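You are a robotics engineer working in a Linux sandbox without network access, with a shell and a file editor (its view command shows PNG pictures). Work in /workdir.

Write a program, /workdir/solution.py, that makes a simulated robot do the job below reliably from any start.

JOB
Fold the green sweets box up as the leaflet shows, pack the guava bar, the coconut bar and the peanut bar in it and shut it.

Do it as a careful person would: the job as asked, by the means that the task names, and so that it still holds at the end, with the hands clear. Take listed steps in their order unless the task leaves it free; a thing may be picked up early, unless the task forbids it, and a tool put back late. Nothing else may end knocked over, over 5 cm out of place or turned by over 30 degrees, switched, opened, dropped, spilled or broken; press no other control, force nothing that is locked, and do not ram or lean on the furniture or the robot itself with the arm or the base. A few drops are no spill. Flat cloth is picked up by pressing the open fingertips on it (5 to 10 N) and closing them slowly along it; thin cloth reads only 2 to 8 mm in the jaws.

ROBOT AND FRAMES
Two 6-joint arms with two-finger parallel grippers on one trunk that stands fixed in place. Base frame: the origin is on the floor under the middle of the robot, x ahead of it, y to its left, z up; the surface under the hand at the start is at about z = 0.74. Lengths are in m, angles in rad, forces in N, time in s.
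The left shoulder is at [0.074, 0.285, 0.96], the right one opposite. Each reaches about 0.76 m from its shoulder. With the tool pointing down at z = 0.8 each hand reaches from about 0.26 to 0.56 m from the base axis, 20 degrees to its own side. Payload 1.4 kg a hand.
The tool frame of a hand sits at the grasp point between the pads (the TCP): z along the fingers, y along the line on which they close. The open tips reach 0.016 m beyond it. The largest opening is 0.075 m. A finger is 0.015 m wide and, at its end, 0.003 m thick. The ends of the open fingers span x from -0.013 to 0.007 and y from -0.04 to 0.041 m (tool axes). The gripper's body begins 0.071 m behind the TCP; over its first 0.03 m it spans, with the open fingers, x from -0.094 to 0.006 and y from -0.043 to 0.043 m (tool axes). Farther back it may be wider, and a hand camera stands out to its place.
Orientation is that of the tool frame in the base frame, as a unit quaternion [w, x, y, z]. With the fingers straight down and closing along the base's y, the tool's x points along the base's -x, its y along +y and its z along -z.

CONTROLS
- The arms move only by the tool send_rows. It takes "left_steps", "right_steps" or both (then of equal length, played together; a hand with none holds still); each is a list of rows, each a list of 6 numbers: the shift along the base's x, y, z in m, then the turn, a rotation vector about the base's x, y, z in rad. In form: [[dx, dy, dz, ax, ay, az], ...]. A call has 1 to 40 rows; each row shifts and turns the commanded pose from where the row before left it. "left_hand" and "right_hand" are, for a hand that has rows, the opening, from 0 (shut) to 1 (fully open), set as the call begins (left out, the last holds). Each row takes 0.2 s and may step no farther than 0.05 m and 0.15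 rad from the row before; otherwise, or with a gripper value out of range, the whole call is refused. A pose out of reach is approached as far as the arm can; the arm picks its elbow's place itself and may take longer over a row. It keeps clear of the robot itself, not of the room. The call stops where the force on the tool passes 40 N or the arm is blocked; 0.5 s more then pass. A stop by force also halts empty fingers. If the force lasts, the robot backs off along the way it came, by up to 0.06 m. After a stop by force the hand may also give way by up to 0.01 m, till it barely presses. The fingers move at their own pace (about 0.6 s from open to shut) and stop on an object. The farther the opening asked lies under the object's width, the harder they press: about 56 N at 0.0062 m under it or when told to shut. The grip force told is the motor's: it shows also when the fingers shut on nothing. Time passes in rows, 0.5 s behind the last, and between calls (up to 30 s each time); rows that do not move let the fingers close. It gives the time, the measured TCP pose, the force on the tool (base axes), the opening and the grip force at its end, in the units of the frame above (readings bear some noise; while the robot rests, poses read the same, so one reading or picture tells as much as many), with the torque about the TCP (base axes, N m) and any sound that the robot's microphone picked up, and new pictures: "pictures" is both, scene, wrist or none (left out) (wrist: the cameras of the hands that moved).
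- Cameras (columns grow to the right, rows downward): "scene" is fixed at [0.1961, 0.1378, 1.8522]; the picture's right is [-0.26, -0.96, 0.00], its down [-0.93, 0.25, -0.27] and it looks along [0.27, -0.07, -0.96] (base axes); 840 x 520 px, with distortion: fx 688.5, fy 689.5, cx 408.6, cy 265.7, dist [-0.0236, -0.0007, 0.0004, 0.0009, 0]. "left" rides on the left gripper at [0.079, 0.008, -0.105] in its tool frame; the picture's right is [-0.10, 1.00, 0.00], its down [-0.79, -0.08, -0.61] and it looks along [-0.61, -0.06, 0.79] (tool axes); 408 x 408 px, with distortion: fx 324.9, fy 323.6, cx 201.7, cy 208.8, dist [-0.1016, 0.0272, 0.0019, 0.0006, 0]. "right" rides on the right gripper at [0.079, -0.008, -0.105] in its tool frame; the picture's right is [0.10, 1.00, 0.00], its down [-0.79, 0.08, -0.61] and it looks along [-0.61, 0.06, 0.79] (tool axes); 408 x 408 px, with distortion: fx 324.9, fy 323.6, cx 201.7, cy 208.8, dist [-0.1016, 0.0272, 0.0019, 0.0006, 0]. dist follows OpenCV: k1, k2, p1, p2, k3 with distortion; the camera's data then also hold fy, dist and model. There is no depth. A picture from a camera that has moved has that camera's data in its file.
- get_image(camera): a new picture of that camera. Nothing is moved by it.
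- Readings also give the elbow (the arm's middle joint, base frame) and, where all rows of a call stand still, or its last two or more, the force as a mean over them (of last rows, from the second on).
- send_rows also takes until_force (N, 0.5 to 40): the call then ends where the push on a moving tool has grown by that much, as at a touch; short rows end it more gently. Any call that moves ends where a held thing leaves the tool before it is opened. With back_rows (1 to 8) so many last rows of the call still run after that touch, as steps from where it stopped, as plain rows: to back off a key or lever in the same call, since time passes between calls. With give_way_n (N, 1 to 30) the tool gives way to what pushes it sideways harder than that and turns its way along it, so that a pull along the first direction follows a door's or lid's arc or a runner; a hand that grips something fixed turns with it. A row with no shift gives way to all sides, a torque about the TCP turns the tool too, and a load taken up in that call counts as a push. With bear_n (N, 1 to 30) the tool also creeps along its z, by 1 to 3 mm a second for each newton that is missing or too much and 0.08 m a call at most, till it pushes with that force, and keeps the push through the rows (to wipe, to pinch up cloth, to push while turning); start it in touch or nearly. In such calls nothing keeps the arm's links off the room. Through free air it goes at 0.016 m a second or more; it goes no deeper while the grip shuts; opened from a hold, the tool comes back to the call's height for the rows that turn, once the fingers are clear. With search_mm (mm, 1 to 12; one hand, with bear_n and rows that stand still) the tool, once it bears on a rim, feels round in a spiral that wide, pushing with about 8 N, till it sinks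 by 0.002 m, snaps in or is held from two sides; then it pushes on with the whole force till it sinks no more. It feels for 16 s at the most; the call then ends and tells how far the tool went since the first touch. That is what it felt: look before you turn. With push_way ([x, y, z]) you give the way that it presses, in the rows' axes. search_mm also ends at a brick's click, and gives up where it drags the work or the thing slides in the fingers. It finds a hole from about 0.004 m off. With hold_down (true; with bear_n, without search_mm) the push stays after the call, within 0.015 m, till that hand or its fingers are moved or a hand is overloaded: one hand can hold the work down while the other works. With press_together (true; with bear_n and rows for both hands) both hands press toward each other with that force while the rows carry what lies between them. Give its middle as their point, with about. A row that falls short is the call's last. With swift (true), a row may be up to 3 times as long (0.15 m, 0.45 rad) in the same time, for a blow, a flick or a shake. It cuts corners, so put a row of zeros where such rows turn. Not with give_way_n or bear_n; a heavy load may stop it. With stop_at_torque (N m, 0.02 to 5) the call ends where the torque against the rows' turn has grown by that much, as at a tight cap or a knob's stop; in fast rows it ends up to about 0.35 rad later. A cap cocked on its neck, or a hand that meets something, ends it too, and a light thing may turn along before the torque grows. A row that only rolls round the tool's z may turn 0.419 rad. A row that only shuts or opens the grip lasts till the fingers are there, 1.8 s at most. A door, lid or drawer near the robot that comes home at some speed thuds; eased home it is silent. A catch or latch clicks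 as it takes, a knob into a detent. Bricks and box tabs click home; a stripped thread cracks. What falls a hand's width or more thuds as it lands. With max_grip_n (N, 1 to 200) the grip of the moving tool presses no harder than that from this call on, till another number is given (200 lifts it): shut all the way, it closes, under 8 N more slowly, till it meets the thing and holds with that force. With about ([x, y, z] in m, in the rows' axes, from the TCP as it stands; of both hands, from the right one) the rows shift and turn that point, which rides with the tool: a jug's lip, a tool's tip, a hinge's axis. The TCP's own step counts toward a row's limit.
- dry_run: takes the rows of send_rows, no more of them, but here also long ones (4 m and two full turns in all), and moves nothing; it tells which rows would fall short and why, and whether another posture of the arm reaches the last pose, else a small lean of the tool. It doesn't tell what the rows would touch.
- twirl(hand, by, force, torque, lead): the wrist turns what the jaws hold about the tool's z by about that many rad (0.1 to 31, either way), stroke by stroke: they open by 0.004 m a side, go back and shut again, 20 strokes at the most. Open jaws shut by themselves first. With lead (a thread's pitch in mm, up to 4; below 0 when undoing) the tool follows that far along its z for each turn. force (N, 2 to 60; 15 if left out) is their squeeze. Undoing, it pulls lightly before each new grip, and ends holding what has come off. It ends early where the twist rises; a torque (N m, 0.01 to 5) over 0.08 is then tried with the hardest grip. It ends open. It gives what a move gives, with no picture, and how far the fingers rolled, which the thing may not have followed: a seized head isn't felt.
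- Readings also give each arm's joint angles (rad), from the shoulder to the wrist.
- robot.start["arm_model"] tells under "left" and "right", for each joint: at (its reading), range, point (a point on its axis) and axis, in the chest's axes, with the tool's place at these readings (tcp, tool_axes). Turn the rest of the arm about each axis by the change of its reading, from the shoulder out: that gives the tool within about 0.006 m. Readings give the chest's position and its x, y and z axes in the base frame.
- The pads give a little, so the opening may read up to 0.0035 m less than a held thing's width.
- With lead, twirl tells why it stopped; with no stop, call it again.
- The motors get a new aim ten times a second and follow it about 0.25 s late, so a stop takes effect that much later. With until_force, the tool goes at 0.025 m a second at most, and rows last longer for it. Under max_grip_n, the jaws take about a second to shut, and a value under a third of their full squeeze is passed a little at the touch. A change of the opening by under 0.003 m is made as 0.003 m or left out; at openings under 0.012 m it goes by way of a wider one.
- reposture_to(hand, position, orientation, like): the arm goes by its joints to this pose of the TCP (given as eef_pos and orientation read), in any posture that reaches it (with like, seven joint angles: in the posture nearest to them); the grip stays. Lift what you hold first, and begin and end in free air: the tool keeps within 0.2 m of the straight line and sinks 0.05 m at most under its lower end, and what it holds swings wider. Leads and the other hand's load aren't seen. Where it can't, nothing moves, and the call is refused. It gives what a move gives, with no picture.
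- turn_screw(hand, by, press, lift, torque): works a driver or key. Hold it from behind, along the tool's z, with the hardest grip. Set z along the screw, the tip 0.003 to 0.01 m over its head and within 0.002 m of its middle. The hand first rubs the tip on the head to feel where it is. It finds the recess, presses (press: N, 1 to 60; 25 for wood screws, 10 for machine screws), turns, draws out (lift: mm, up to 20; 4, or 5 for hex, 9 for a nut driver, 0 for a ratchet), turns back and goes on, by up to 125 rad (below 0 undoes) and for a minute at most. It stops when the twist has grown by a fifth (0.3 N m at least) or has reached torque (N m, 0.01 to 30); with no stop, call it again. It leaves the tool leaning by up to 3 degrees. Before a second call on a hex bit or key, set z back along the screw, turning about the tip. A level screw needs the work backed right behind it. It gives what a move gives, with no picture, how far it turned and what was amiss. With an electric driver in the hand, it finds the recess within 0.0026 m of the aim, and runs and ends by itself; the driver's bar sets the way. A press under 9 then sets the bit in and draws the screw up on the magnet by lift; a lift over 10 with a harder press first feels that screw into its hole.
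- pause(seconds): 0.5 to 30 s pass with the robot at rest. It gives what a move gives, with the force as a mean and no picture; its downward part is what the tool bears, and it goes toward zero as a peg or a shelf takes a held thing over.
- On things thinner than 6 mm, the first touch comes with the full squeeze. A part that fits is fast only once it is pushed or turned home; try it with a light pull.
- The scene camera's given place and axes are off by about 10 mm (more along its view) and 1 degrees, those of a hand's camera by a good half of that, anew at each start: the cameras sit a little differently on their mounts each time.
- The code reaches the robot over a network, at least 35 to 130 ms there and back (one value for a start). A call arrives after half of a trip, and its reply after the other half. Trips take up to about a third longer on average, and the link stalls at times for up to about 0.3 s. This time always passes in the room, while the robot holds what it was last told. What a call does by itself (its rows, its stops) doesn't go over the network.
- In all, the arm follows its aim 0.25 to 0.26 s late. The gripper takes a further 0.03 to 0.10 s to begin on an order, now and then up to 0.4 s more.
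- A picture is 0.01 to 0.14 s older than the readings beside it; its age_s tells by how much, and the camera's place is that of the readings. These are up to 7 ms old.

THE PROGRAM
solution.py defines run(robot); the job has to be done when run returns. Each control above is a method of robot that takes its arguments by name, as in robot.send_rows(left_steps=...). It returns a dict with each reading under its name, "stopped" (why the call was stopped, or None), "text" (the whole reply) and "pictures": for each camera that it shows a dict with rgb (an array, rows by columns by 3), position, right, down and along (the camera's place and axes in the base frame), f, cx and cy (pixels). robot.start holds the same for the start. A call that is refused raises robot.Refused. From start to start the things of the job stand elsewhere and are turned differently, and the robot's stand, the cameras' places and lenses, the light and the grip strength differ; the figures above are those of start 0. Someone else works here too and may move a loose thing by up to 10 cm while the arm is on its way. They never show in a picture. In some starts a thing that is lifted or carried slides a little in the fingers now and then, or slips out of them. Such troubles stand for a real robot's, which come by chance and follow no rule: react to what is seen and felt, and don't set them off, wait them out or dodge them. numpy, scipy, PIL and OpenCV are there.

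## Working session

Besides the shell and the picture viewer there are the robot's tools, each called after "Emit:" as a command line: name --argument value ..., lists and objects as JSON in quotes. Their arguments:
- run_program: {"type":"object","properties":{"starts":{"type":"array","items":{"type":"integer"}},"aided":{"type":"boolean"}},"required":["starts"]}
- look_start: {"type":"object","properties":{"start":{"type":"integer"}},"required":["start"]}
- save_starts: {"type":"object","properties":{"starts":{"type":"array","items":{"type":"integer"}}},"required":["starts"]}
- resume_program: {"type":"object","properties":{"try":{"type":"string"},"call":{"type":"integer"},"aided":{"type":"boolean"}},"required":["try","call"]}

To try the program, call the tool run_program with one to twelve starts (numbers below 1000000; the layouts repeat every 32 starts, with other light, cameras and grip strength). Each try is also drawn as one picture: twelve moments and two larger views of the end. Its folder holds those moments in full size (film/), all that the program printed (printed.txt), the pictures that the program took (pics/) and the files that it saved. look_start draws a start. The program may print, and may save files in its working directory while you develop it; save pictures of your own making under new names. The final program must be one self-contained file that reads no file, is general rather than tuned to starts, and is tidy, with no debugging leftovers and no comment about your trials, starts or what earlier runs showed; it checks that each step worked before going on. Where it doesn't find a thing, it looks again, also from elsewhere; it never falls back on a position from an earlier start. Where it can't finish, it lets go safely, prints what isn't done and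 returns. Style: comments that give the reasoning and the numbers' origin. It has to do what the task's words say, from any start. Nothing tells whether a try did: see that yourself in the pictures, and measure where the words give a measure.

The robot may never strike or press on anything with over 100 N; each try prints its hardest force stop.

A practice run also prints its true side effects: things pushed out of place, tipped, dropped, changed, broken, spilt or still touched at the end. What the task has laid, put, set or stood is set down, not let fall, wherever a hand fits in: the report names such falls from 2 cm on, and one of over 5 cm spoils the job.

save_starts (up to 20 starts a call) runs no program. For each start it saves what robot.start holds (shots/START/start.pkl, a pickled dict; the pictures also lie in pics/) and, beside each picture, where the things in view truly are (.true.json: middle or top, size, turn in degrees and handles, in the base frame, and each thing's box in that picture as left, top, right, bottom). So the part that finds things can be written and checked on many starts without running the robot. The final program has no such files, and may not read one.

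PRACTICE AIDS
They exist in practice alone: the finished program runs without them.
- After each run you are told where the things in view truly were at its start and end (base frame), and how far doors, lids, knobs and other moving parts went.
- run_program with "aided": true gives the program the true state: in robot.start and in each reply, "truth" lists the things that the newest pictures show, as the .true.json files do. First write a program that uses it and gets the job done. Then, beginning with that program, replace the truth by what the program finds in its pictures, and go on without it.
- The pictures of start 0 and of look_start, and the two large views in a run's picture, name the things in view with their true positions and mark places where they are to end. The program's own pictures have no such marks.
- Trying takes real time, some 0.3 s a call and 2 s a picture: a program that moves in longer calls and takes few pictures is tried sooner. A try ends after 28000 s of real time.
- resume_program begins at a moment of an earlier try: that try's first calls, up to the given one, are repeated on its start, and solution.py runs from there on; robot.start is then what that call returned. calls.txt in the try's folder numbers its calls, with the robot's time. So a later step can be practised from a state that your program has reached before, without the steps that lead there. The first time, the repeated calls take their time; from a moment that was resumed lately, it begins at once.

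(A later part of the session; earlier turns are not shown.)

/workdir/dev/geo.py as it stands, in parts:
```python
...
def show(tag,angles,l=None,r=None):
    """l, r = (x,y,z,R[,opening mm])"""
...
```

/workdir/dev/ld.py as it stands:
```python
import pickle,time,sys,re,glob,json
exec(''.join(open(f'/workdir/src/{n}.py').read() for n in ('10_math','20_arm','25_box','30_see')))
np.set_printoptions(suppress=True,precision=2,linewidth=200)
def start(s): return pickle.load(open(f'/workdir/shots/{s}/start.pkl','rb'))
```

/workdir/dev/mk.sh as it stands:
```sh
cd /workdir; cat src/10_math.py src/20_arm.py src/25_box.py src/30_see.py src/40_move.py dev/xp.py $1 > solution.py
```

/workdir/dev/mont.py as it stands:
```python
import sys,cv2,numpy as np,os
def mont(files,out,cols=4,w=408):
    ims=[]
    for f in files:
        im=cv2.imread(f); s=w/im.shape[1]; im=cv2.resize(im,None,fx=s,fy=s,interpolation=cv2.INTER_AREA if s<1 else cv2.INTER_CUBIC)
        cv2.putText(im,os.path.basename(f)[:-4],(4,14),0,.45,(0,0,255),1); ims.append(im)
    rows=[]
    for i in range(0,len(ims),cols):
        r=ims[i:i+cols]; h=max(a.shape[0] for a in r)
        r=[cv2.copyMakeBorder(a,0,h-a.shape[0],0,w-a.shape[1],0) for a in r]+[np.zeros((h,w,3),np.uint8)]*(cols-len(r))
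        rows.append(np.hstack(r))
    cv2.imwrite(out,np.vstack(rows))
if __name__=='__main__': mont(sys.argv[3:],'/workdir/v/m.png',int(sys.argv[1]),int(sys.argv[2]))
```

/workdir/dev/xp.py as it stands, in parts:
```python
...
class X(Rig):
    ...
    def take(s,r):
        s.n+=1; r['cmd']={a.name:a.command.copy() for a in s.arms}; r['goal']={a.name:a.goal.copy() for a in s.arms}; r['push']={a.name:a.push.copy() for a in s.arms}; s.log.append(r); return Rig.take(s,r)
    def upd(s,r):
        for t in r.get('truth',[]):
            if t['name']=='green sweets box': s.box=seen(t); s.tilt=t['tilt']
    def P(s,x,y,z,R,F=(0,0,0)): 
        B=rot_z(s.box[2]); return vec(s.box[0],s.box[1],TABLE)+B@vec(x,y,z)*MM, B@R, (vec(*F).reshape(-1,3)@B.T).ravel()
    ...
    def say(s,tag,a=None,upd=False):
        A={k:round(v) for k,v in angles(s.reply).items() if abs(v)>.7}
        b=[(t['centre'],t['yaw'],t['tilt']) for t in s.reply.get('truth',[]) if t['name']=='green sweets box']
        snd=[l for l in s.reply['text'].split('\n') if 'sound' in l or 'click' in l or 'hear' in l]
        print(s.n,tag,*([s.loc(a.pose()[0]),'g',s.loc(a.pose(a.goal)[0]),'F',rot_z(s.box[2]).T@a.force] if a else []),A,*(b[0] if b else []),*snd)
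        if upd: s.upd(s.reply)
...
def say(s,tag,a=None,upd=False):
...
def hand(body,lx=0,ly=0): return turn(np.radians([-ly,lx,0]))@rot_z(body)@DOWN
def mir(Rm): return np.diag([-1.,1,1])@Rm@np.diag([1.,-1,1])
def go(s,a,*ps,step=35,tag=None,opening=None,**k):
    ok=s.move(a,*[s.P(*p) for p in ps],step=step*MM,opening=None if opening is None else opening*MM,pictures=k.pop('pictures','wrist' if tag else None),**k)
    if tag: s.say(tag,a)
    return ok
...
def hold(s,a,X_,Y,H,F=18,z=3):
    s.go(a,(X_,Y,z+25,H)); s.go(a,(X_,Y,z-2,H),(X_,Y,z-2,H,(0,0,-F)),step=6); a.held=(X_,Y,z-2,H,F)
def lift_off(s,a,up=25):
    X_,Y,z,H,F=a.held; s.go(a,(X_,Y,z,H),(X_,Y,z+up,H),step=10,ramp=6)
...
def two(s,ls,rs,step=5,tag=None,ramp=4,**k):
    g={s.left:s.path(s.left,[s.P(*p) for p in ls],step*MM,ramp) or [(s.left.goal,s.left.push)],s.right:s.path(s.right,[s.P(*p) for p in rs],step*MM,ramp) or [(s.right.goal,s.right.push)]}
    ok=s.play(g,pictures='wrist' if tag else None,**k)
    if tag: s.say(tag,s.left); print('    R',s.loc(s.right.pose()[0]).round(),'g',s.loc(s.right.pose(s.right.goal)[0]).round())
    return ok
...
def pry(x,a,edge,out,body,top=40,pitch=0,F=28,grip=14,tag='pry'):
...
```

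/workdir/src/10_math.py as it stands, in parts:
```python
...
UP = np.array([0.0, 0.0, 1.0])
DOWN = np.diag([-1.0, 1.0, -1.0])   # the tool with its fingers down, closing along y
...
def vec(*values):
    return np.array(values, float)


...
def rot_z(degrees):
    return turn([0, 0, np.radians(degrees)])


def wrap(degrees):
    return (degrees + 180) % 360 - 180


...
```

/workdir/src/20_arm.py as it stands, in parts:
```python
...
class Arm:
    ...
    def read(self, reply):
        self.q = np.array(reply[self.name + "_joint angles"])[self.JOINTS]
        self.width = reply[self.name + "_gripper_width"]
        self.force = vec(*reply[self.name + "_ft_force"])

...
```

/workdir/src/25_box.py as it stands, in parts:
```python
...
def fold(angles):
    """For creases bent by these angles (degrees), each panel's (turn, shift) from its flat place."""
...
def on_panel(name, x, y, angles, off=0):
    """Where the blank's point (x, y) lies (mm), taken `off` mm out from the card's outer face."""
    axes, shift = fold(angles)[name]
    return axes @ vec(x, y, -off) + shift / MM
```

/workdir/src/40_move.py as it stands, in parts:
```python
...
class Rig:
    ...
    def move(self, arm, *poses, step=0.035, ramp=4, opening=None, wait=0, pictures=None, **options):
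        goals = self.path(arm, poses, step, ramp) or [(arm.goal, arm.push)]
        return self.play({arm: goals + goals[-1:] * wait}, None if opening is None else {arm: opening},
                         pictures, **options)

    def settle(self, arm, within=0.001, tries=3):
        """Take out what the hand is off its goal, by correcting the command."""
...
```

```bash
cd /workdir && cat > dev/g2.py <<'E'
exec(open('/workdir/dev/geo.py').read())
U={'front':88,'back':88,'lid':-5,'tuck':19}
BOX=[.39,.02,-180]; show('pinchW',U,l=(30,-57,40,hand(180),25))
BOX=[.39,-.02,-110]; show('pinchC',U,l=(30,-57,40,hand(180),25))
for BOX in ([.39,-.02,-90],):
    HL=(-125,0,3,hand(60,-20,0))
    for a,b,lx,ly in ((-25,30,10,-10),(0,30,10,-10),(45,30,15,-5),(90,35,15,0),(120,40,10,5),(155,45,5,10)):
        A={**U,('front ear',1):a}; p=on_panel('front ear' and ('front ear',1),79.8+38,-56.6-24,A,4)
        show(f'FE{a} {p.round()}',A,l=HL,r=(*p,hand(b,lx,ly)))
    for a,b,lx,ly in ((-25,70,38,0),(0,65,38,0),(30,50,36,-5),(60,35,33,-12),(90,20,25,-20),(120,10,10,-25),(155,10,0,-28)):
        A={**U,('front ear',1):90,('back ear',1):a}; p=on_panel(('back ear',1),79.8+38,56.6+24,A,4)
        show(f'BE{a} {p.round()}',A,l=HL,r=(*p,hand(b,lx,ly)))
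    U.update({(e,s):90 for e in ('front ear','back ear') for s in (1,-1)})
    HL=(-40,-57,42,hand(0,-45,0),3)
    show('pry',U,l=HL,r=(182,0,0,hand(90),75)); show('pry38',U,l=HL,r=(176,0,25,hand(90,-38,0),66))
    for o,i,lx,ly in ((0,16,45,0),(45,25,45,-15),(90,25,30,-25),(90,60,10,-28)):
        A={**U,('outer',1):o,('top',1):10,('inner',1):i}; p=on_panel(('inner',1),152.9+48,-8,A,3)
        show(f'S{o},{i} {p.round()}',A,l=HL,r=(*p,hand(90,lx,ly)))
    for i in (70,100,130,150):
        A={**U,('outer',1):90,('top',1):22,('inner',1):i}; p=on_panel(('inner',1),152.9+45,-8,A,0); w=88-p[0]
        show(f'R{i} {p.round()} w{w:.0f}',A,l=HL,r=(88-w/2,p[1],p[2],hand(90,0,-28),w))
E
python3 dev/g2.py
```

```text
pinchW: L m0.73j4 fin/front9
pinchC: L m0.04j6 fin/front9
FE-25 [112. -78.  25.]: L m1.05j4 body/Lwing-1 body/lid5 fin/Lbackear3 fin/Lwing-1 motor/Lwing1 tip/Louter-1 R m0.60j3 fin/Rfrontear-1 tip/Rfrontear-1 | 211 ('body', 'cam')
FE0 [118. -63.  25.]: L m1.05j4 body/Lwing-1 body/lid5 fin/Lbackear3 fin/Lwing-1 motor/Lwing1 tip/Louter-1 R m0.65j6 fin/Rfrontear-1 tip/Rfrontear-1 | 207 ('body', 'cam')
FE45 [111. -34.  26.]: L m1.05j4 body/Lwing-1 body/lid5 fin/Lbackear3 fin/Lwing-1 motor/Lwing1 tip/Louter-1 R m0.72j6 fin/Rfrontear0 tip/Rfrontear-1 | 194 ('body', 'cam')
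FE90 [ 85. -19.  27.]: L m1.05j4 body/Lwing-1 body/lid5 fin/Lbackear3 fin/Lwing-1 motor/Lwing1 tip/Louter-1 R m0.76j6 fin/Rfrontear0 tip/Rfrontear-1 | 167 ('body', 'cam')
FE120 [ 66. -22.  27.]: L m1.05j4 body/Lwing-1 body/lid5 fin/Lbackear3 fin/Lwing-1 motor/Lwing1 tip/Louter-1 R m0.79j6 body/Rwing-1 fin/Rfrontear0 tip/Rfrontear-1 | 144 ('body', 'cam')
FE155 [ 48. -36.  26.]: L m1.05j4 body/Lwing-1 body/lid5 fin/Lbackear3 fin/Lwing-1 motor/Lwing1 tip/Louter-1 R m0.69j4 body/Rwing0 body/lid3 fin/Rfrontear0 fin/Rwing2 tip/Rfrontear-1 | 119 ('body', 'body')
BE-25 [112.  78.  25.]: L m1.05j4 body/Lwing-1 body/lid5 fin/Lbackear3 fin/Lwing-1 motor/Lwing1 tip/Louter-1 R m0.87j4 fin/Rbackear0 tip/Rbackear-1 | 212 ('body', 'tip')
BE0 [118.  63.  25.]: L m1.05j4 body/Lwing-1 body/lid5 fin/Lbackear3 fin/Lwing-1 motor/Lwing1 tip/Louter-1 R m0.87j5 fin/Rbackear-1 tip/Rbackear-1 | 216 ('body', 'tip')
BE30 [115.  43.  26.]: L m1.05j4 body/Lwing-1 body/lid5 fin/Lbackear3 fin/Lwing-1 motor/Lwing1 tip/Louter-1 R m0.92j5 fin/Rbackear1 tip/Rbackear-1 | 213 ('body', 'tip')
BE60 [104.  27.  27.]: L m1.05j4 body/Lwing-1 body/lid5 fin/Lbackear3 fin/Lwing-1 motor/Lwing1 tip/Louter-1 R m0.88j6 fin/Rbackear5 tip/Rbackear-1 | 203 ('body', 'tip')
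BE90 [85. 19. 27.]: L m1.05j4 body/Lwing-1 body/lid5 fin/Lbackear3 fin/Lwing-1 motor/Lwing1 tip/Louter-1 R m0.50j6 fin/Rbackear5 tip/Rbackear-1 | 167 ('body', 'cam')
BE120 [66. 22. 27.]: L m1.05j4 body/Lwing-1 body/lid5 fin/Lbackear3 fin/Lwing-1 motor/Lwing1 tip/Louter-1 R m0.21j6 fin/Rbackear2 fin/Rfrontear5 tip/Rbackear-1 | 112 ('body', 'cam')
BE155 [48. 36. 26.]: L m1.05j4 body/Lwing-1 body/lid5 fin/Lbackear3 fin/Lwing-1 motor/Lwing1 tip/Louter-1 R m0.14j6 fin/Rbackear5 tip/Rbackear0 | 69 ('body', 'cam')
pry: L m0.80j3 fin/Lfrontear6 fin/front-1 tip/front-1 R m0.91j4 tip/Router0 tip/Rtop1 | 187 ('fin', 'body')
pry38: L m0.80j3 fin/Lfrontear6 fin/front-1 tip/front-1 R m0.36j4 body/Rbackear9 body/Rwing-1 body/back8 body/lid5 fin/Rbackear-1 fin/Rfrontear6 fin/Rwing3 fin/back-1 fin/lid8 motor/Rwing-1 motor/lid-1 motor/tuck-1 tip/Rinner3 tip/Router0 tip/Rtop0 | 81 ('body', 'motor')
S0,16 [198.  -8.  20.]: L m0.80j3 fin/Lfrontear6 fin/front-1 tip/front-1 R m0.76j5 fin/Rinner5 tip/Rinner-1 | 238 ('tip', 'tip')
S45,25 [144.  -8.  98.]: L m0.80j3 fin/Lfrontear6 fin/front-1 tip/front-1 R m0.76j5 fin/Rinner10 tip/Rinner0 | 186 ('fin', 'tip')
S90,25 [ 58.  -8. 113.]: L m0.80j3 fin/Lfrontear6 fin/front-1 tip/front-1 R m0.81j3 tip/Rinner-1 | 101 ('fin', 'tip')
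S90,60 [38. -8. 92.]: L m0.80j3 fin/Lfrontear6 fin/front-1 tip/front-1 R m0.98j3 tip/Rinner-1 | 55 ('body', 'body')
R70 [36. -8. 71.] w52: L m0.80j3 fin/Lfrontear6 fin/front-1 tip/front-1 R m1.01j3 tip/Rinner-1 | 57 ('j5', 'j5')
R100 [42. -8. 48.] w46: L m0.80j3 fin/Lfrontear6 fin/front-1 tip/front-1 R m0.97j3 fin/Rfrontear8 fin/Rinner6 fin/Router3 fin/Rtop3 tip/Rinner-1 tip/Router3 tip/Rtop3 | 55 ('j5', 'j5')
R130 [58. -8. 32.] w30: L m0.80j3 fin/Lfrontear6 fin/front-1 tip/front-1 R m0.92j3 fin/Rfrontear7 fin/Rinner6 fin/Router3 fin/Rtop3 tip/Rinner-1 tip/Router3 | 63 ('j5', 'j5')
R150 [73. -8. 26.] w15: L m0.80j3 fin/Lfrontear6 fin/front-1 tip/front-1 R m0.90j3 fin/Rbackear9 fin/Rfrontear5 fin/Rinner2 fin/Router3 fin/Rtop3 tip/Rinner0 tip/Router3 | 68 ('body', 'j5')
```

```bash
cd /workdir && cat >> dev/xp.py <<'E'
def side_of(x,s): return (x.right,x.left) if s>0 else (x.left,x.right)
def M(s,X_,Y,Z,H,F=(0,0,0)):
    """a pose of the right side, mirrored if s<0"""
    return (X_,Y,Z,H,F) if s>0 else (-X_,Y,Z,mir(H),np.r_[-F[0],F[1],F[2]] if len(F)==3 else np.array(F)*[-1,1,1,1,-1,-1])
def look(x,tag,l=(-170,-90,190),r=(170,-90,190)):
    x.two([(*l,hand(60,-15,-15))],[(*r,hand(120,15,-15))],step=35)
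    x.take(x.robot.send_rows(left_steps=[[0]*6],right_steps=[[0]*6],pictures='both')); x.say(tag); x.upd(x.reply)
EARS={'front ear':((-35,30,10,-10),(0,30,10,-10),(45,30,15,-5),(90,32,15,0),(120,35,12,0),(165,35,10,0)),
      'back ear':((-35,70,38,0),(0,65,38,0),(30,50,36,-5),(60,35,33,-12),(90,22,25,-20),(120,18,10,-22),(165,18,0,-25))}
def ear(x,s,name,U,top=158):
    a=side_of(x,s)[0]; K=np.array(EARS[name],float); sg=-1 if name=='front ear' else 1
    def at(t,off=5,f=0,dz=0,r=38):
        A={**U,(name,1):t}; H=hand(*[np.interp(t,K[:,0],K[:,i]) for i in (1,2,3)])
        return M(s,*(on_panel((name,1),79.8+r,sg*(56.6+24),A,off)+UP*dz),H,fold(A)[name,1][0]@UP*f)
    p=at(-25,12,0,0,75)
    x.go(a,(p[0]+s*20,p[1],110,p[3]),p,at(-25,12),step=25,opening=0)
    x.go(a,*[at(t,f=2.2) for t in (-15,0,20,45,70,90)],step=10,tag=name+' 90')
    x.go(a,*[at(t,f=2.2) for t in (110,130,145,top)],step=10,wait=15,tag=name+' top')
    x.go(a,at(140,f=1),at(115),at(90,8),at(60,10),at(45,10,0,0,70),step=15,tag=name+' rel')
    p=at(45,10,0,0,70); x.go(a,(p[0]+s*50,p[1],90,p[3]))
E
cat > dev/e10.py <<'E'
RESUME=('027_start15',46)
def exp(x):
    L,R=x.left,x.right
    H=lambda l:hand(180,0,l)
    def sw(t,r,lean,F=0): return (*on_panel('back',0,56.6+r,{'back':t},2),H(lean),(0,0,-F))
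    x.go(R,sw(136,50,25,9))
    x.go(L,(30,-35,42,H(-52)),(30,-58,72,H(-52)),step=12,tag='Lout')
    x.go(R,sw(147,50,20,16),step=10,tag='press')
    x.go(L,(30,-45,85,H(-52)),(30,-30,112,H(-52),(0,2,1)),step=10,wait=15,tag='lidback')
    x.go(L,(30,-75,80,H(-52)),(30,-160,80,H(-45)),step=20,wait=10,tag='Laway')
    x.go(R,sw(140,52,25,4),sw(125,52,35),sw(100,52,45),sw(70,52,58),step=12,tag='rel')
    x.go(R,(0,180,90,H(50)),(0,260,150,H(20))); x.upd(x.reply)
    x.go(L,(30,-57,110,hand(180)),opening=35); x.go(L,(30,-57,40,hand(180)),step=15); x.settle(L)
    x.go(L,(30,-57,40,hand(180)),opening=0,wait=3,tag='pinch'); x.upd(x.reply)
    b0=x.box.copy(); d=vec(.39,-.035,-112)-b0; d[2]=wrap(d[2]); ps=[]
    for t in np.linspace(0,1,8):
        x.box=b0+d*t; ps.append(x.P(30,-57,44,hand(180)))
    x.move(R,(vec(.33,-.40,.95),DOWN))
    x.move(L,*ps,x.P(30,-57,40,hand(180)),step=.015); x.go(L,(30,-57,40,hand(180)),opening=35,wait=2)
    x.go(L,(30,-57,110,hand(180)),tag='carried'); x.upd(x.reply); print(x.box)
    x.move(L,(vec(.33,.25,.95),DOWN))
    HR=hand(180,45,0)
    x.go(R,(150,-57,130,HR),(90,-57,92,HR),opening=35); x.go(R,(40,-57,42,HR),step=15); x.settle(R)
    x.go(R,(40,-57,42,HR),opening=0,wait=3,tag='pinchR')
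    b0=x.box.copy(); d=vec(.39,-.035,-90)-b0; ps=[]
    for t in np.linspace(0,1,4):
        x.box=b0+d*t; ps.append(x.P(40,-57,45,HR))
    x.move(R,*ps,x.P(40,-57,42,HR),step=.015); x.go(R,(40,-57,42,HR),opening=35,wait=2)
    x.go(R,(90,-57,92,HR),(150,-57,130,HR))
    look(x,'C'); print(x.box)
E
sh dev/mk.sh dev/e10.py
```

```text
(no output)
```

Emit:
resume_program --try "027_start15" --call 46 --aided true

```text
start 15: the program ran to its end; ended at 158 s after 29 calls; force stops 0; side effects: none; picture: runs/028_start15/film.png
truly, at the start (base frame, m): green sweets box middle [0.458, -0.019, 0.741], turned -160.0 degrees; guava bar middle [0.429, 0.255, 0.748], turned -56.0 degrees; green sweets box inside top [0.459, -0.022, 0.743], turned -160.0 degrees; coconut bar middle [0.465, -0.351, 0.748], turned -177.0 degrees; peanut bar middle [0.536, 0.236, 0.748], turned -78.0 degrees; green sweets box right inner wall middle [0.285, -0.083, 0.741], turned to -0.0 degrees (shut 90.0, open 0.0); green sweets box right wall top middle [0.317, -0.071, 0.741], turned to -0.0 degrees (shut 90.0, open 0.0); green sweets box right outer wall middle [0.35, -0.059, 0.741], turned to -0.0 degrees (shut 90.0, open 0.0); green sweets box right back ear middle [0.39, -0.136, 0.741], turned to 0.0 degrees (shut 90.0, open 0.0); green sweets box right lid wing middle [0.429, -0.216, 0.741], turned to 0.0 degrees (shut 90.0, open 0.0); green sweets box right front ear middle [0.329, 0.026, 0.741], turned to -0.0 degrees (shut 90.0, open 0.0); green sweets box back wall middle [0.489, -0.101, 0.741], turned to -0.0 degrees (shut 90.0, open 0.0); green sweets box lid middle [0.519, -0.182, 0.741], turned to -0.0 degrees (shut 90.0, open 0.0); green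 sweets box front wall middle [0.427, 0.064, 0.741], turned to 0.0 degrees (shut 90.0, open 0.0); green sweets box tuck flap middle [0.547, -0.26, 0.741], turned to -0.0 degrees (shut 90.0, open 0.0); green sweets box left back ear middle [0.586, -0.063, 0.741], turned to 0.0 degrees (shut 90.0, open 0.0)
truly, at the end (base frame, m): green sweets box middle [0.376, -0.035, 0.741], turned -91.0 degrees; guava bar middle [0.429, 0.255, 0.748], turned -56.0 degrees; green sweets box inside top [0.38, -0.035, 0.743], turned -91.0 degrees; coconut bar middle [0.465, -0.351, 0.748], turned -177.0 degrees; peanut bar middle [0.536, 0.236, 0.748], turned -78.0 degrees; green sweets box left front ear middle [0.315, 0.07, 0.771], turned to -13.2 degrees (shut 90.0, open 0.0); green sweets box right front ear middle [0.311, -0.138, 0.771], turned to -13.2 degrees (shut 90.0, open 0.0); green sweets box left lid wing middle [0.471, 0.058, 0.854], turned to 0.4 degrees (shut 90.0, open 0.0); green sweets box right lid wing middle [0.467, -0.132, 0.854], turned to 0.5 degrees (shut 90.0, open 0.0); green sweets box right inner wall middle [0.373, -0.219, 0.742], turned to -0.0 degrees (shut 90.0, open 0.0); green sweets box right wall top middle [0.373, -0.185, 0.742], turned to -0.0 degrees (shut 90.0, open 0.0); green sweets box left inner wall middle [0.38, 0.149, 0.742], turned to -0.0 degrees (shut 90.0, open 0.0); green sweets box left wall top middle [0.379, 0.115, 0.742], turned to -0.0 degrees (shut 90.0, open 0.0); green sweets box left outer wall middle [0.379, 0.08, 0.742], turned to 0.1 degrees (shut 90.0, open 0.0); green sweets box right outer wall middle [0.374, -0.15, 0.742], turned to 0.4 degrees (shut 90.0, open 0.0); green sweets box left back ear middle [0.443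, 0.069, 0.771], turned to -0.6 degrees (shut 90.0, open 0.0)
truly, parts that move: green sweets box right inner wall turns from 90 (shut) to 0 (open) degrees: -0 at the start, -0 to -0 on the way, -0 at the end; green sweets box right wall top turns from 90 (shut) to 0 (open) degrees: -0 at the start, -0 to -0 on the way, -0 at the end; green sweets box right outer wall turns from 90 (shut) to 0 (open) degrees: -0 at the start, -0.8 to 0.5 on the way, 0.4 at the end; green sweets box right back ear turns from 90 (shut) to 0 (open) degrees: 0 at the start, -10.8 to 0.1 on the way, -0.6 at the end; green sweets box right lid wing turns from 90 (shut) to 0 (open) degrees: 0 at the start, 0 to 0.5 on the way, 0.5 at the end; green sweets box right front ear turns from 90 (shut) to 0 (open) degrees: -0 at the start, -27.8 to -0 on the way, -13.2 at the end; green sweets box back wall turns from 90 (shut) to 0 (open) degrees: -0 at the start, -0 to 141.5 on the way, 75.1 at the end; green sweets box lid turns from 90 (shut) to 0 (open) degrees: -0 at the start, -20.5 to 13.4 on the way, -6.8 at the end
48 Lout 36,-60,67 g 30,-58,72 F 0,1,-2 B135 F89 L-3 LBE-2 RBE-2 RFE-13 T14 BOX 1 1 -0 y1 t0
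49 press 2,35,23 g -0,17,32 F 2,3,16 B138 F89 L-7 LBE-3 RBE-3 RFE-13 T14 BOX 1 1 -0 y1 t0
50 lidback 29,-27,115 g 30,-30,112 F 1,-2,-2 B138 F89 L-20 LBE-5 RBE-5 RFE-13 T8 BOX 1 1 -0 y1 t0
51 Laway 31,-160,80 g 30,-160,80 F 0,-1,-1 B142 F89 L-7 LBE-11 RBE-11 RFE-13 T15 BOX 1 1 -0 y1 t0
52 rel 2,78,48 g -0,78,49 F 0,-0,0 B80 F88 L-7 LFE-13 RFE-13 T15 BOX 6 -27 -0 y1 t0
59 pinch 31,-58,39 g 30,-57,40 F 1,1,-0 B80 F89 L-7 LFE-13 RFE-13 
63 carried 29,-55,113 g 30,-57,110 F -0,0,-2 B76 F89 L-7 LFE-13 RFE-13 T15 BOX -5 1 -0 y0 t0
[   0.4   -0.  -111.7]
70 pinchR 45,-60,38 g 40,-57,42 F -0,1,-0 B76 F90 L-7 LFE-13 RFE-13 BOX 0 -3 1 y0 t0
75 C LFE-13 RFE-13 BOX -3 -5 -0 y0 t0
[  0.4  -0.  -89.7]
```

```bash
cd /workdir && python3 - <<'E'
s=open('dev/e10.py').read()
a=s.index("    def sw("); b=s.index("    x.go(L,(30,-57,110,hand(180)),opening=35)")
s=s[:a]+'''    def sw(t,r,lean,f=0):
        A={'back':t}; return (*on_panel('back',0,56.6+r,A,2),H(lean),fold(A)['back'][0]@UP*f)
    x.go(L,(30,-22,8,H(-47),L.push[:3]@rot_z(x.box[2])),step=8)
    x.go(R,sw(140,52,25,10),sw(150,52,20,15),step=8,wait=25,tag='press')
    x.go(R,sw(140,52,25,5),sw(125,52,35,1),sw(100,52,45),sw(70,52,58),step=12,tag='rel')
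    x.go(R,(0,180,90,H(50)),(0,260,150,H(20)))
    def fw(t,r=42,f=0):
        A={'front':t}; return (*on_panel('front',30,-56.6-r,A,2),H(-47),fold(A)['front'][0]@UP*f)
    x.go(L,fw(145,f=4),fw(120),fw(95),fw(70),(30,-110,80,H(-40)),step=12,tag='Lrel'); x.upd(x.reply)
'''+s[b:]+'''
    U={'front':88,'back':88}
    x.hold(L,-125,-8,hand(30,-30,-12),F=18)
    ear(x,1,'front ear',U); ear(x,1,'back ear',U)
    x.lift_off(L,60); look(x,'ears')
'''
s=s.replace("print(x.box)","print(x.box*[1000,1000,1])")
open('dev/e10.py','w').write(s)
E
sh dev/mk.sh dev/e10.py
```

```text
(no output)
```

Emit:
resume_program --try "027_start15" --call 46 --aided true

```text
start 15: the program ran to its end; ended at 198 s after 42 calls; force stops 0; side effects: none; picture: runs/029_start15/film.png
truly, at the start (base frame, m): green sweets box middle [0.458, -0.019, 0.741], turned -160.0 degrees; guava bar middle [0.429, 0.255, 0.748], turned -56.0 degrees; green sweets box inside top [0.459, -0.022, 0.743], turned -160.0 degrees; coconut bar middle [0.465, -0.351, 0.748], turned -177.0 degrees; peanut bar middle [0.536, 0.236, 0.748], turned -78.0 degrees; green sweets box right inner wall middle [0.285, -0.083, 0.741], turned to -0.0 degrees (shut 90.0, open 0.0); green sweets box right wall top middle [0.317, -0.071, 0.741], turned to -0.0 degrees (shut 90.0, open 0.0); green sweets box right outer wall middle [0.35, -0.059, 0.741], turned to -0.0 degrees (shut 90.0, open 0.0); green sweets box right back ear middle [0.39, -0.136, 0.741], turned to 0.0 degrees (shut 90.0, open 0.0); green sweets box right lid wing middle [0.429, -0.216, 0.741], turned to 0.0 degrees (shut 90.0, open 0.0); green sweets box right front ear middle [0.329, 0.026, 0.741], turned to -0.0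 degrees (shut 90.0, open 0.0); green sweets box back wall middle [0.489, -0.101, 0.741], turned to -0.0 degrees (shut 90.0, open 0.0); green sweets box lid middle [0.519, -0.182, 0.741], turned to -0.0 degrees (shut 90.0, open 0.0); green sweets box front wall middle [0.427, 0.064, 0.741], turned to 0.0 degrees (shut 90.0, open 0.0); green sweets box tuck flap middle [0.547, -0.26, 0.741], turned to -0.0 degrees (shut 90.0, open 0.0); green sweets box left back ear middle [0.586, -0.063, 0.741], turned to 0.0 degrees (shut 90.0, open 0.0)
truly, at the end (base frame, m): green sweets box middle [0.379, -0.038, 0.742], turned -91.0 degrees; guava bar middle [0.429, 0.255, 0.748], turned -56.0 degrees; green sweets box inside top [0.383, -0.038, 0.743], turned -91.0 degrees; coconut bar middle [0.465, -0.351, 0.748], turned -177.0 degrees; peanut bar middle [0.536, 0.236, 0.748], turned -78.0 degrees; green sweets box left front ear middle [0.31, 0.068, 0.769], turned to -14.1 degrees (shut 90.0, open 0.0); green sweets box right front ear middle [0.337, -0.114, 0.778], turned to 95.9 degrees (shut 90.0, open 0.0); green sweets box left inner wall middle [0.382, 0.146, 0.742], turned to -0.0 degrees (shut 90.0, open 0.0); green sweets box right inner wall middle [0.376, -0.222, 0.742], turned to 0.5 degrees (shut 90.0, open 0.0); green sweets box left wall top middle [0.381, 0.112, 0.742], turned to 1.2 degrees (shut 90.0, open 0.0); green sweets box right wall top middle [0.377, -0.188, 0.742], turned to 0.8 degrees (shut 90.0, open 0.0); green sweets box left lid wing middle [0.484, 0.056, 0.85], turned to 0.2 degrees (shut 90.0, open 0.0); green sweets box left outer wall middle [0.381, 0.077, 0.742], turned to -0.0 degrees (shut 90.0, open 0.0); green sweets box right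 outer wall middle [0.377, -0.153, 0.741], turned to 0.0 degrees (shut 90.0, open 0.0); green sweets box right lid wing middle [0.481, -0.135, 0.85], turned to 0.5 degrees (shut 90.0, open 0.0); green sweets box right back ear middle [0.423, -0.119, 0.779], turned to 88.1 degrees (shut 90.0, open 0.0)
truly, parts that move: green sweets box right inner wall turns from 90 (shut) to 0 (open) degrees: -0 at the start, -0 to 0.5 on the way, 0.5 at the end; green sweets box right wall top turns from 90 (shut) to 0 (open) degrees: -0 at the start, -0 to 0.8 on the way, 0.8 at the end; green sweets box right outer wall turns from 90 (shut) to 0 (open) degrees: -0 at the start, -1.7 to 0.3 on the way, 0 at the end; green sweets box right back ear turns from 90 (shut) to 0 (open) degrees: 0 at the start, -23.1 to 155.9 on the way, 88.1 at the end; green sweets box right lid wing turns from 90 (shut) to 0 (open) degrees: 0 at the start, 0 to 0.5 on the way, 0.5 at the end; green sweets box right front ear turns from 90 (shut) to 0 (open) degrees: -0 at the start, -29.9 to 168.9 on the way, 95.9 at the end; green sweets box back wall turns from 90 (shut) to 0 (open) degrees: -0 at the start, -0 to 146.4 on the way, 67.5 at the end; green sweets box lid turns from 90 (shut) to 0 (open) degrees: -0 at the start, -15.3 to 2 on the way, -1.7 at the end
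48 press 3,5,36 g -0,13,31 F 2,7,13 B146 F149 L-15 LBE-23 LFE-29 RBE-23 RFE-29 T18 
49 rel 2,77,47 g -0,78,49 F -1,-1,1 B84 F149 L-2 LBE-8 LFE-30 RBE-8 RFE-30 
51 Lrel 30,-110,80 g 30,-110,80 F 1,1,-0 B82 F89 L-2 LFE-14 RFE-14 T18 BOX 5 14 -0 y4 t0
57 pinch 30,-58,38 g 30,-57,40 F -1,1,0 B82 F90 L-2 LFE-14 RBE-8 RFE-14 
61 carried 30,-55,114 g 30,-57,110 F -1,-0,-1 B80 F88 L-2 LFE-14 RBE-8 RFE-14 T18 BOX -4 0 -0 y0 t0
[ 391.4  -31.7 -111.7]
68 pinchR 41,-58,41 g 40,-57,42 F 0,-1,0 B79 F90 L-2 LFE-14 RBE-8 RFE-14 
73 C LBE-8 LFE-14 RFE-14 BOX -1 -3 -0 y0 t0
[387.4 -33.8 -89.7]
77 front ear 90 88,-29,29 g 86,-19,27 F 2,-1,-0 F92 LBE-8 LFE-14 RBE-8 RFE83 RO-2 BOX 1 1 1 y0 t1
78 front ear top 46,-49,26 g 47,-37,26 F 0,2,-1 B78 F73 LBE-8 LFE-14 RBE-8 RFE169 
79 front ear rel 137,-14,31 g 137,-16,27 F -0,-2,-0 LBE-8 LFE-14 RBE-8 RFE96 
82 back ear 90 80,17,31 g 86,19,27 F 1,2,-2 B82 LBE-8 LFE-14 RBE99 RFE96 
83 back ear top 41,49,36 g 47,37,26 F 2,-3,1 B68 L-2 LBE-8 LFE-14 RBE156 RFE96 
84 back ear rel 136,15,29 g 137,16,27 F -2,-2,1 LBE-8 LFE-14 RBE88 RFE96 
88 ears LFE-14 RBE88 RFE96
```

```bash
cd /workdir && cat >> dev/xp.py <<'E'
def pinch_front(x,s,F=14):
    """the hand of side s holds the front wall"""
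    a=side_of(x,s)[0]; HR=hand(180,45,0)
    x.go(a,M(s,150,-60,130,HR),M(s,90,-60,92,HR),opening=45); x.go(a,M(s,40,-58,42,HR),step=15); x.settle(a)
    x.go(a,M(s,40,-57,42,HR),opening=0,wait=3); x.go(a,M(s,40,-57,42,HR,(0,0,-F)),tag='pinch'); x.upd(x.reply)
def unpinch(x,s):
    a=side_of(x,s)[0]; HR=hand(180,45,0)
    x.go(a,M(s,40,-57,42,HR),ramp=7); x.go(a,M(s,40,-57,42,HR),opening=40,wait=2); x.go(a,M(s,90,-57,92,HR),M(s,150,-57,130,HR))
def side_up(x,s):
    a=side_of(x,s)[0]
    x.go(a,M(s,240,-8,50,hand(90,45,-10)),opening=0); x.go(a,M(s,228,-8,7,hand(90,48,-10)),step=15)
    x.go(a,M(s,222,-8,3,hand(90,48,-10)),M(s,203,-8,3,hand(90,48,-10)),step=4,tag='under')
    def at(o,t,i,lx,ly,off=2,r=49,f=1.2):
        A={('outer',1):o,('top',1):t,('inner',1):i}
        return M(s,*on_panel(('inner',1),152.9+r,-8,A,off),hand(90,lx,ly),fold(A)['inner',1][0]@UP*f)
    x.go(a,at(5,3,18,48,-10,10),at(20,5,20,48,-12,5),step=8)
    x.go(a,at(40,5,20,48,-15),at(60,5,20,42,-20),at(80,5,20,35,-25),at(90,5,22,28,-26,r=46),step=14,tag='up')
    x.go(a,at(90,15,40,15,-28,r=45,f=3),at(90,20,60,0,-28,r=45,f=3),step=10,tag='over')
E
cat > dev/e11.py <<'E'
RESUME=('029_start15',88)
def exp(x):
    L,R=x.left,x.right; s=1
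    x.go(R,(182,-8,90,hand(90,0,-25)))
    pry(x,R,(214.6,-8),(1,0),90,top=36,pitch=28,tag='RI'); x.upd(x.reply)
    pinch_front(x,-1)
    side_up(x,1)
    H=hand(90,0,-28)
    def rl(i,f=3,r=45):
        A={('outer',1):90,('top',1):22,('inner',1):i}; p=on_panel(('inner',1),152.9+r,-8,A,0); w=max(87-p[0],12)
        return (87-w/2,p[1],p[2],H,(0,0,-f)),w
    p,w=rl(62); x.go(R,p,opening=w,step=9,tag=f'open w{w:.0f}')
    for i,f in ((80,3),(100,3),(115,2),(130,1),(145,0)):
        p,w=rl(i,f); x.go(R,p,opening=w,step=8,tag=f'roll{i} w{w:.0f}')
    x.go(R,(80,-8,26,H),opening=0,wait=4,tag='squeeze'); print(R.width)
    x.robot.get_image(camera='scene')
    x.go(R,(80,-8,26,H,(0,0,-20)),wait=2,tag='down'); print(R.width)
    x.go(R,(80,-8,26,H),wait=1); x.go(R,(80,-8,26,H),opening=25,wait=3,tag='let')
    x.go(R,(80,-40,90,H),step=12,tag='out')
E
sh dev/mk.sh dev/e11.py
```

```text
(no output)
```

Emit:
resume_program --try "029_start15" --call 88 --aided true

```text
start 15: the program ran to its end; ended at 253 s after 35 calls; force stops 2, the hardest at 46 N; side effects: db box front is still touched; picture: runs/030_start15/film.png
truly, at the start (base frame, m): green sweets box middle [0.458, -0.019, 0.741], turned -160.0 degrees; guava bar middle [0.429, 0.255, 0.748], turned -56.0 degrees; green sweets box inside top [0.459, -0.022, 0.743], turned -160.0 degrees; coconut bar middle [0.465, -0.351, 0.748], turned -177.0 degrees; peanut bar middle [0.536, 0.236, 0.748], turned -78.0 degrees; green sweets box right inner wall middle [0.285, -0.083, 0.741], turned to -0.0 degrees (shut 90.0, open 0.0); green sweets box right wall top middle [0.317, -0.071, 0.741], turned to -0.0 degrees (shut 90.0, open 0.0); green sweets box right outer wall middle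 [0.35, -0.059, 0.741], turned to -0.0 degrees (shut 90.0, open 0.0); green sweets box right back ear middle [0.39, -0.136, 0.741], turned to 0.0 degrees (shut 90.0, open 0.0); green sweets box right lid wing middle [0.429, -0.216, 0.741], turned to 0.0 degrees (shut 90.0, open 0.0); green sweets box right front ear middle [0.329, 0.026, 0.741], turned to -0.0 degrees (shut 90.0, open 0.0); green sweets box back wall middle [0.489, -0.101, 0.741], turned to -0.0 degrees (shut 90.0, open 0.0); green sweets box lid middle [0.519, -0.182, 0.741], turned to -0.0 degrees (shut 90.0, open 0.0); green sweets box front wall middle [0.427, 0.064, 0.741], turned to 0.0 degrees (shut 90.0, open 0.0); green sweets box tuck flap middle [0.547, -0.26, 0.741], turned to -0.0 degrees (shut 90.0, open 0.0); green sweets box left back ear middle [0.586, -0.063, 0.741], turned to 0.0 degrees (shut 90.0, open 0.0)
truly, at the end (base frame, m): green sweets box middle [0.349, -0.06, 0.743], turned -98.0 degrees; guava bar middle [0.429, 0.255, 0.748], turned -56.0 degrees; green sweets box inside top [0.353, -0.06, 0.744], turned -98.0 degrees; coconut bar middle [0.465, -0.351, 0.748], turned -177.0 degrees; peanut bar middle [0.536, 0.236, 0.748], turned -78.0 degrees; green sweets box front wall middle [0.294, -0.052, 0.772], turned to 92.4 degrees (shut 90.0, open 0.0); green sweets box left front ear middle [0.302, 0.052, 0.772], turned to -14.1 degrees (shut 90.0, open 0.0); green sweets box right front ear middle [0.308, -0.134, 0.771], turned to 92.1 degrees (shut 90.0, open 0.0); green sweets box left outer wall middle [0.365, 0.054, 0.743], turned to 0.8 degrees (shut 90.0, open 0.0); green sweets box right back ear middle [0.38, -0.145, 0.78], turned to 87.8 degrees (shut 90.0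, open 0.0); green sweets box right outer wall middle [0.334, -0.174, 0.742], turned to 0.0 degrees (shut 90.0, open 0.0); green sweets box left wall top middle [0.369, 0.089, 0.744], turned to 0.8 degrees (shut 90.0, open 0.0); green sweets box back wall middle [0.415, -0.068, 0.774], turned to 70.7 degrees (shut 90.0, open 0.0); green sweets box right wall top middle [0.33, -0.208, 0.742], turned to -0.0 degrees (shut 90.0, open 0.0); green sweets box right lid wing middle [0.431, -0.167, 0.856], turned to 0.5 degrees (shut 90.0, open 0.0); green sweets box left back ear middle [0.432, 0.035, 0.772], turned to -8.4 degrees (shut 90.0, open 0.0)
truly, parts that move: green sweets box right inner wall turns from 90 (shut) to 0 (open) degrees: -0 at the start, -0 to 0.5 on the way, -0 at the end; green sweets box right wall top turns from 90 (shut) to 0 (open) degrees: -0 at the start, -0 to 1.1 on the way, -0 at the end; green sweets box right outer wall turns from 90 (shut) to 0 (open) degrees: -0 at the start, -1.7 to 0.3 on the way, 0 at the end; green sweets box right back ear turns from 90 (shut) to 0 (open) degrees: 0 at the start, -23.1 to 155.9 on the way, 87.8 at the end; green sweets box right lid wing turns from 90 (shut) to 0 (open) degrees: 0 at the start, 0 to 0.5 on the way, 0.5 at the end; green sweets box right front ear turns from 90 (shut) to 0 (open) degrees: -0 at the start, -29.9 to 168.9 on the way, 92.1 at the end; green sweets box back wall turns from 90 (shut) to 0 (open) degrees: -0 at the start, -0 to 146.4 on the way, 70.7 at the end; green sweets box lid turns from 90 (shut) to 0 (open) degrees: -0 at the start, -15.3 to 2 on the way, -2.4 at the end
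.035 rad)"]
97 RI top 187,-14,-1 g 187,-14,-1 F -0,-2,23 B68 F73 LFE-14 RBE88 RFE96 BOX 2 0 1 y0 t0
   w 0.0684 0.0684
stopped: None ["right hand out of reach, approached as far as the arm can: row 1 (row 1: the arm would meet the robot's body; short by 0.002 m and 0.087 rad)"]
99 RI off 208,-81,32 g 182,-8,63 F -1,2,-1 B70 F74 LFE-14 RBE88 RFE96 BOX 17 -25 1 y-6 t0
105 pinch -41,-61,39 g -40,-57,42 F -1,-1,14 B71 F90 LBE-8 LFE-14 RBE88 RFE96 
stopped: None ["right hand out of reach, approached as far as the arm can: row 8 (row 8: the arm would meet the robot's body; short by 0.005 m and 0.052 rad)"]
stopped: stopped in row 4 (left hand): the force on the tool passed its limit at 41 N (the readings are from after the stop); the commanded pose is now the measured one []
108 under 204,-9,6 g 203,-8,3 F 2,2,-1 B71 F91 LBE-8 LFE-14 RBE88 RFE96 BOX 2 -1 1 y0 t0
110 up 61,-8,119 g 65,-8,114 F 1,-1,-0 B71 F91 L-2 LBE-8 LFE-14 RBE88 RFE96 BOX 2 -1 1 y0 t0
111 over 38,-15,80 g 37,-8,82 F 1,0,-0 B71 F91 L-2 LBE-8 LFE-14 RBE88 RFE96 BOX 2 -1 1 y0 t0
112 open w51 65,-16,77 g 62,-8,77 F -2,1,0 B71 F91 L-2 LBE-8 LFE-14 RBE88 RFE96 BOX 2 -1 1 y0 t0
113 roll80 w51 67,-16,60 g 62,-8,63 F -0,-0,0 B71 F91 L-2 LBE-8 LFE-14 RBE88 RFE96 BOX 2 -1 1 y0 t0
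114 roll100 w45 69,-17,44 g 64,-8,48 F -2,0,1 B71 F91 LBE-8 LFE-14 RBE88 RFE96 BOX 2 -1 1 y0 t0
115 roll115 w38 71,-15,38 g 68,-8,39 F -1,-0,1 B71 F91 LBE-8 LFE-14 RBE88 RFE96 BOX 2 -1 1 y0 t0
116 roll130 w29 73,-12,34 g 73,-8,32 F -0,-0,1 B71 F91 LBE-8 LFE-14 RBE88 RFE96 BOX 2 -1 1 y0 t0
117 roll145 w18 76,-10,31 g 78,-8,27 F -1,-1,0 B71 F91 LBE-8 LFE-14 RBE88 RFE96 BOX 2 -1 1 y0 t0
118 squeeze 80,-9,30 g 80,-8,26 F 1,-1,3 B71 F92 LBE-8 LFE-14 RBE88 RFE92 BOX 2 -1 1 y0 t1
0.0022
stopped: None ["right hand out of reach, approached as far as the arm can: row 3 (row 3: the arm would meet the robot's body; short by 0.009 m and 0.035 rad)"]
119 down 81,-10,29 g 80,-8,26 F 1,0,15 B71 F92 LFE-14 RBE88 RFE92 BOX 2 -1 2 y0 t1
0.0022
stopped: None ["right hand out of reach, approached as far as the arm can: row 1 (row 1: the arm would meet the robot's body; short by 0.029 m and 0.087 rad)"]
stopped: stopped in row 2 (left hand): the force on the tool passed its limit at 46 N (the readings are from after the stop); the commanded pose is now the measured one []
121 let 90,-23,17 g 80,-8,26 F -0,-0,0 B71 F91 LBE-8 LFE-14 RBE88 RFE92 BOX 8 -2 4 y-1 t2
122 out 77,-37,96 g 80,-40,90 F 1,-0,-1 B71 F92 LBE-8 LFE-14 RBE88 RFE92 BOX 4 -3 2 y-1 t1
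```

```bash
cd /workdir && grep -n "short by" runs/030_start15/printed.txt | cut -c1-200 | head -5; ls runs/030_start15/film; python3 dev/mont.py 2 800 shots/23/pics/000_scene.png shots/26/pics/000_scene.png shots/7/pics/000_scene.png runs/030_start15/film/08*.png
```

```text
1:stopped: None ["right hand out of reach, approached as far as the arm can: row 8 (row 8: the arm would meet the robot's body; short by 0.005 m and 0.017 rad)"]
2:stopped: None ["right hand out of reach, approached as far as the arm can: row 1 (row 1: the arm would meet the robot's body; short by 0.008 m and 0.035 rad)"]
3:stopped: None ["right hand out of reach, approached as far as the arm can: row 1 (row 1: the arm would meet the robot's body; short by 0.009 m and 0.035 rad)"]
6:stopped: None ["right hand out of reach, approached as far as the arm can: row 1 (row 1: the arm would meet the robot's body; short by 0.002 m and 0.087 rad)"]
9:stopped: None ["right hand out of reach, approached as far as the arm can: row 8 (row 8: the arm would meet the robot's body; short by 0.005 m and 0.052 rad)"]
00_99s.png
01_117s.png
02_125s.png
03_140s.png
04_156s.png
05_166s.png
06_187s.png
07_197s.png
08_209s.png
09_234s.png
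10_247s.png
11_253s.png
```

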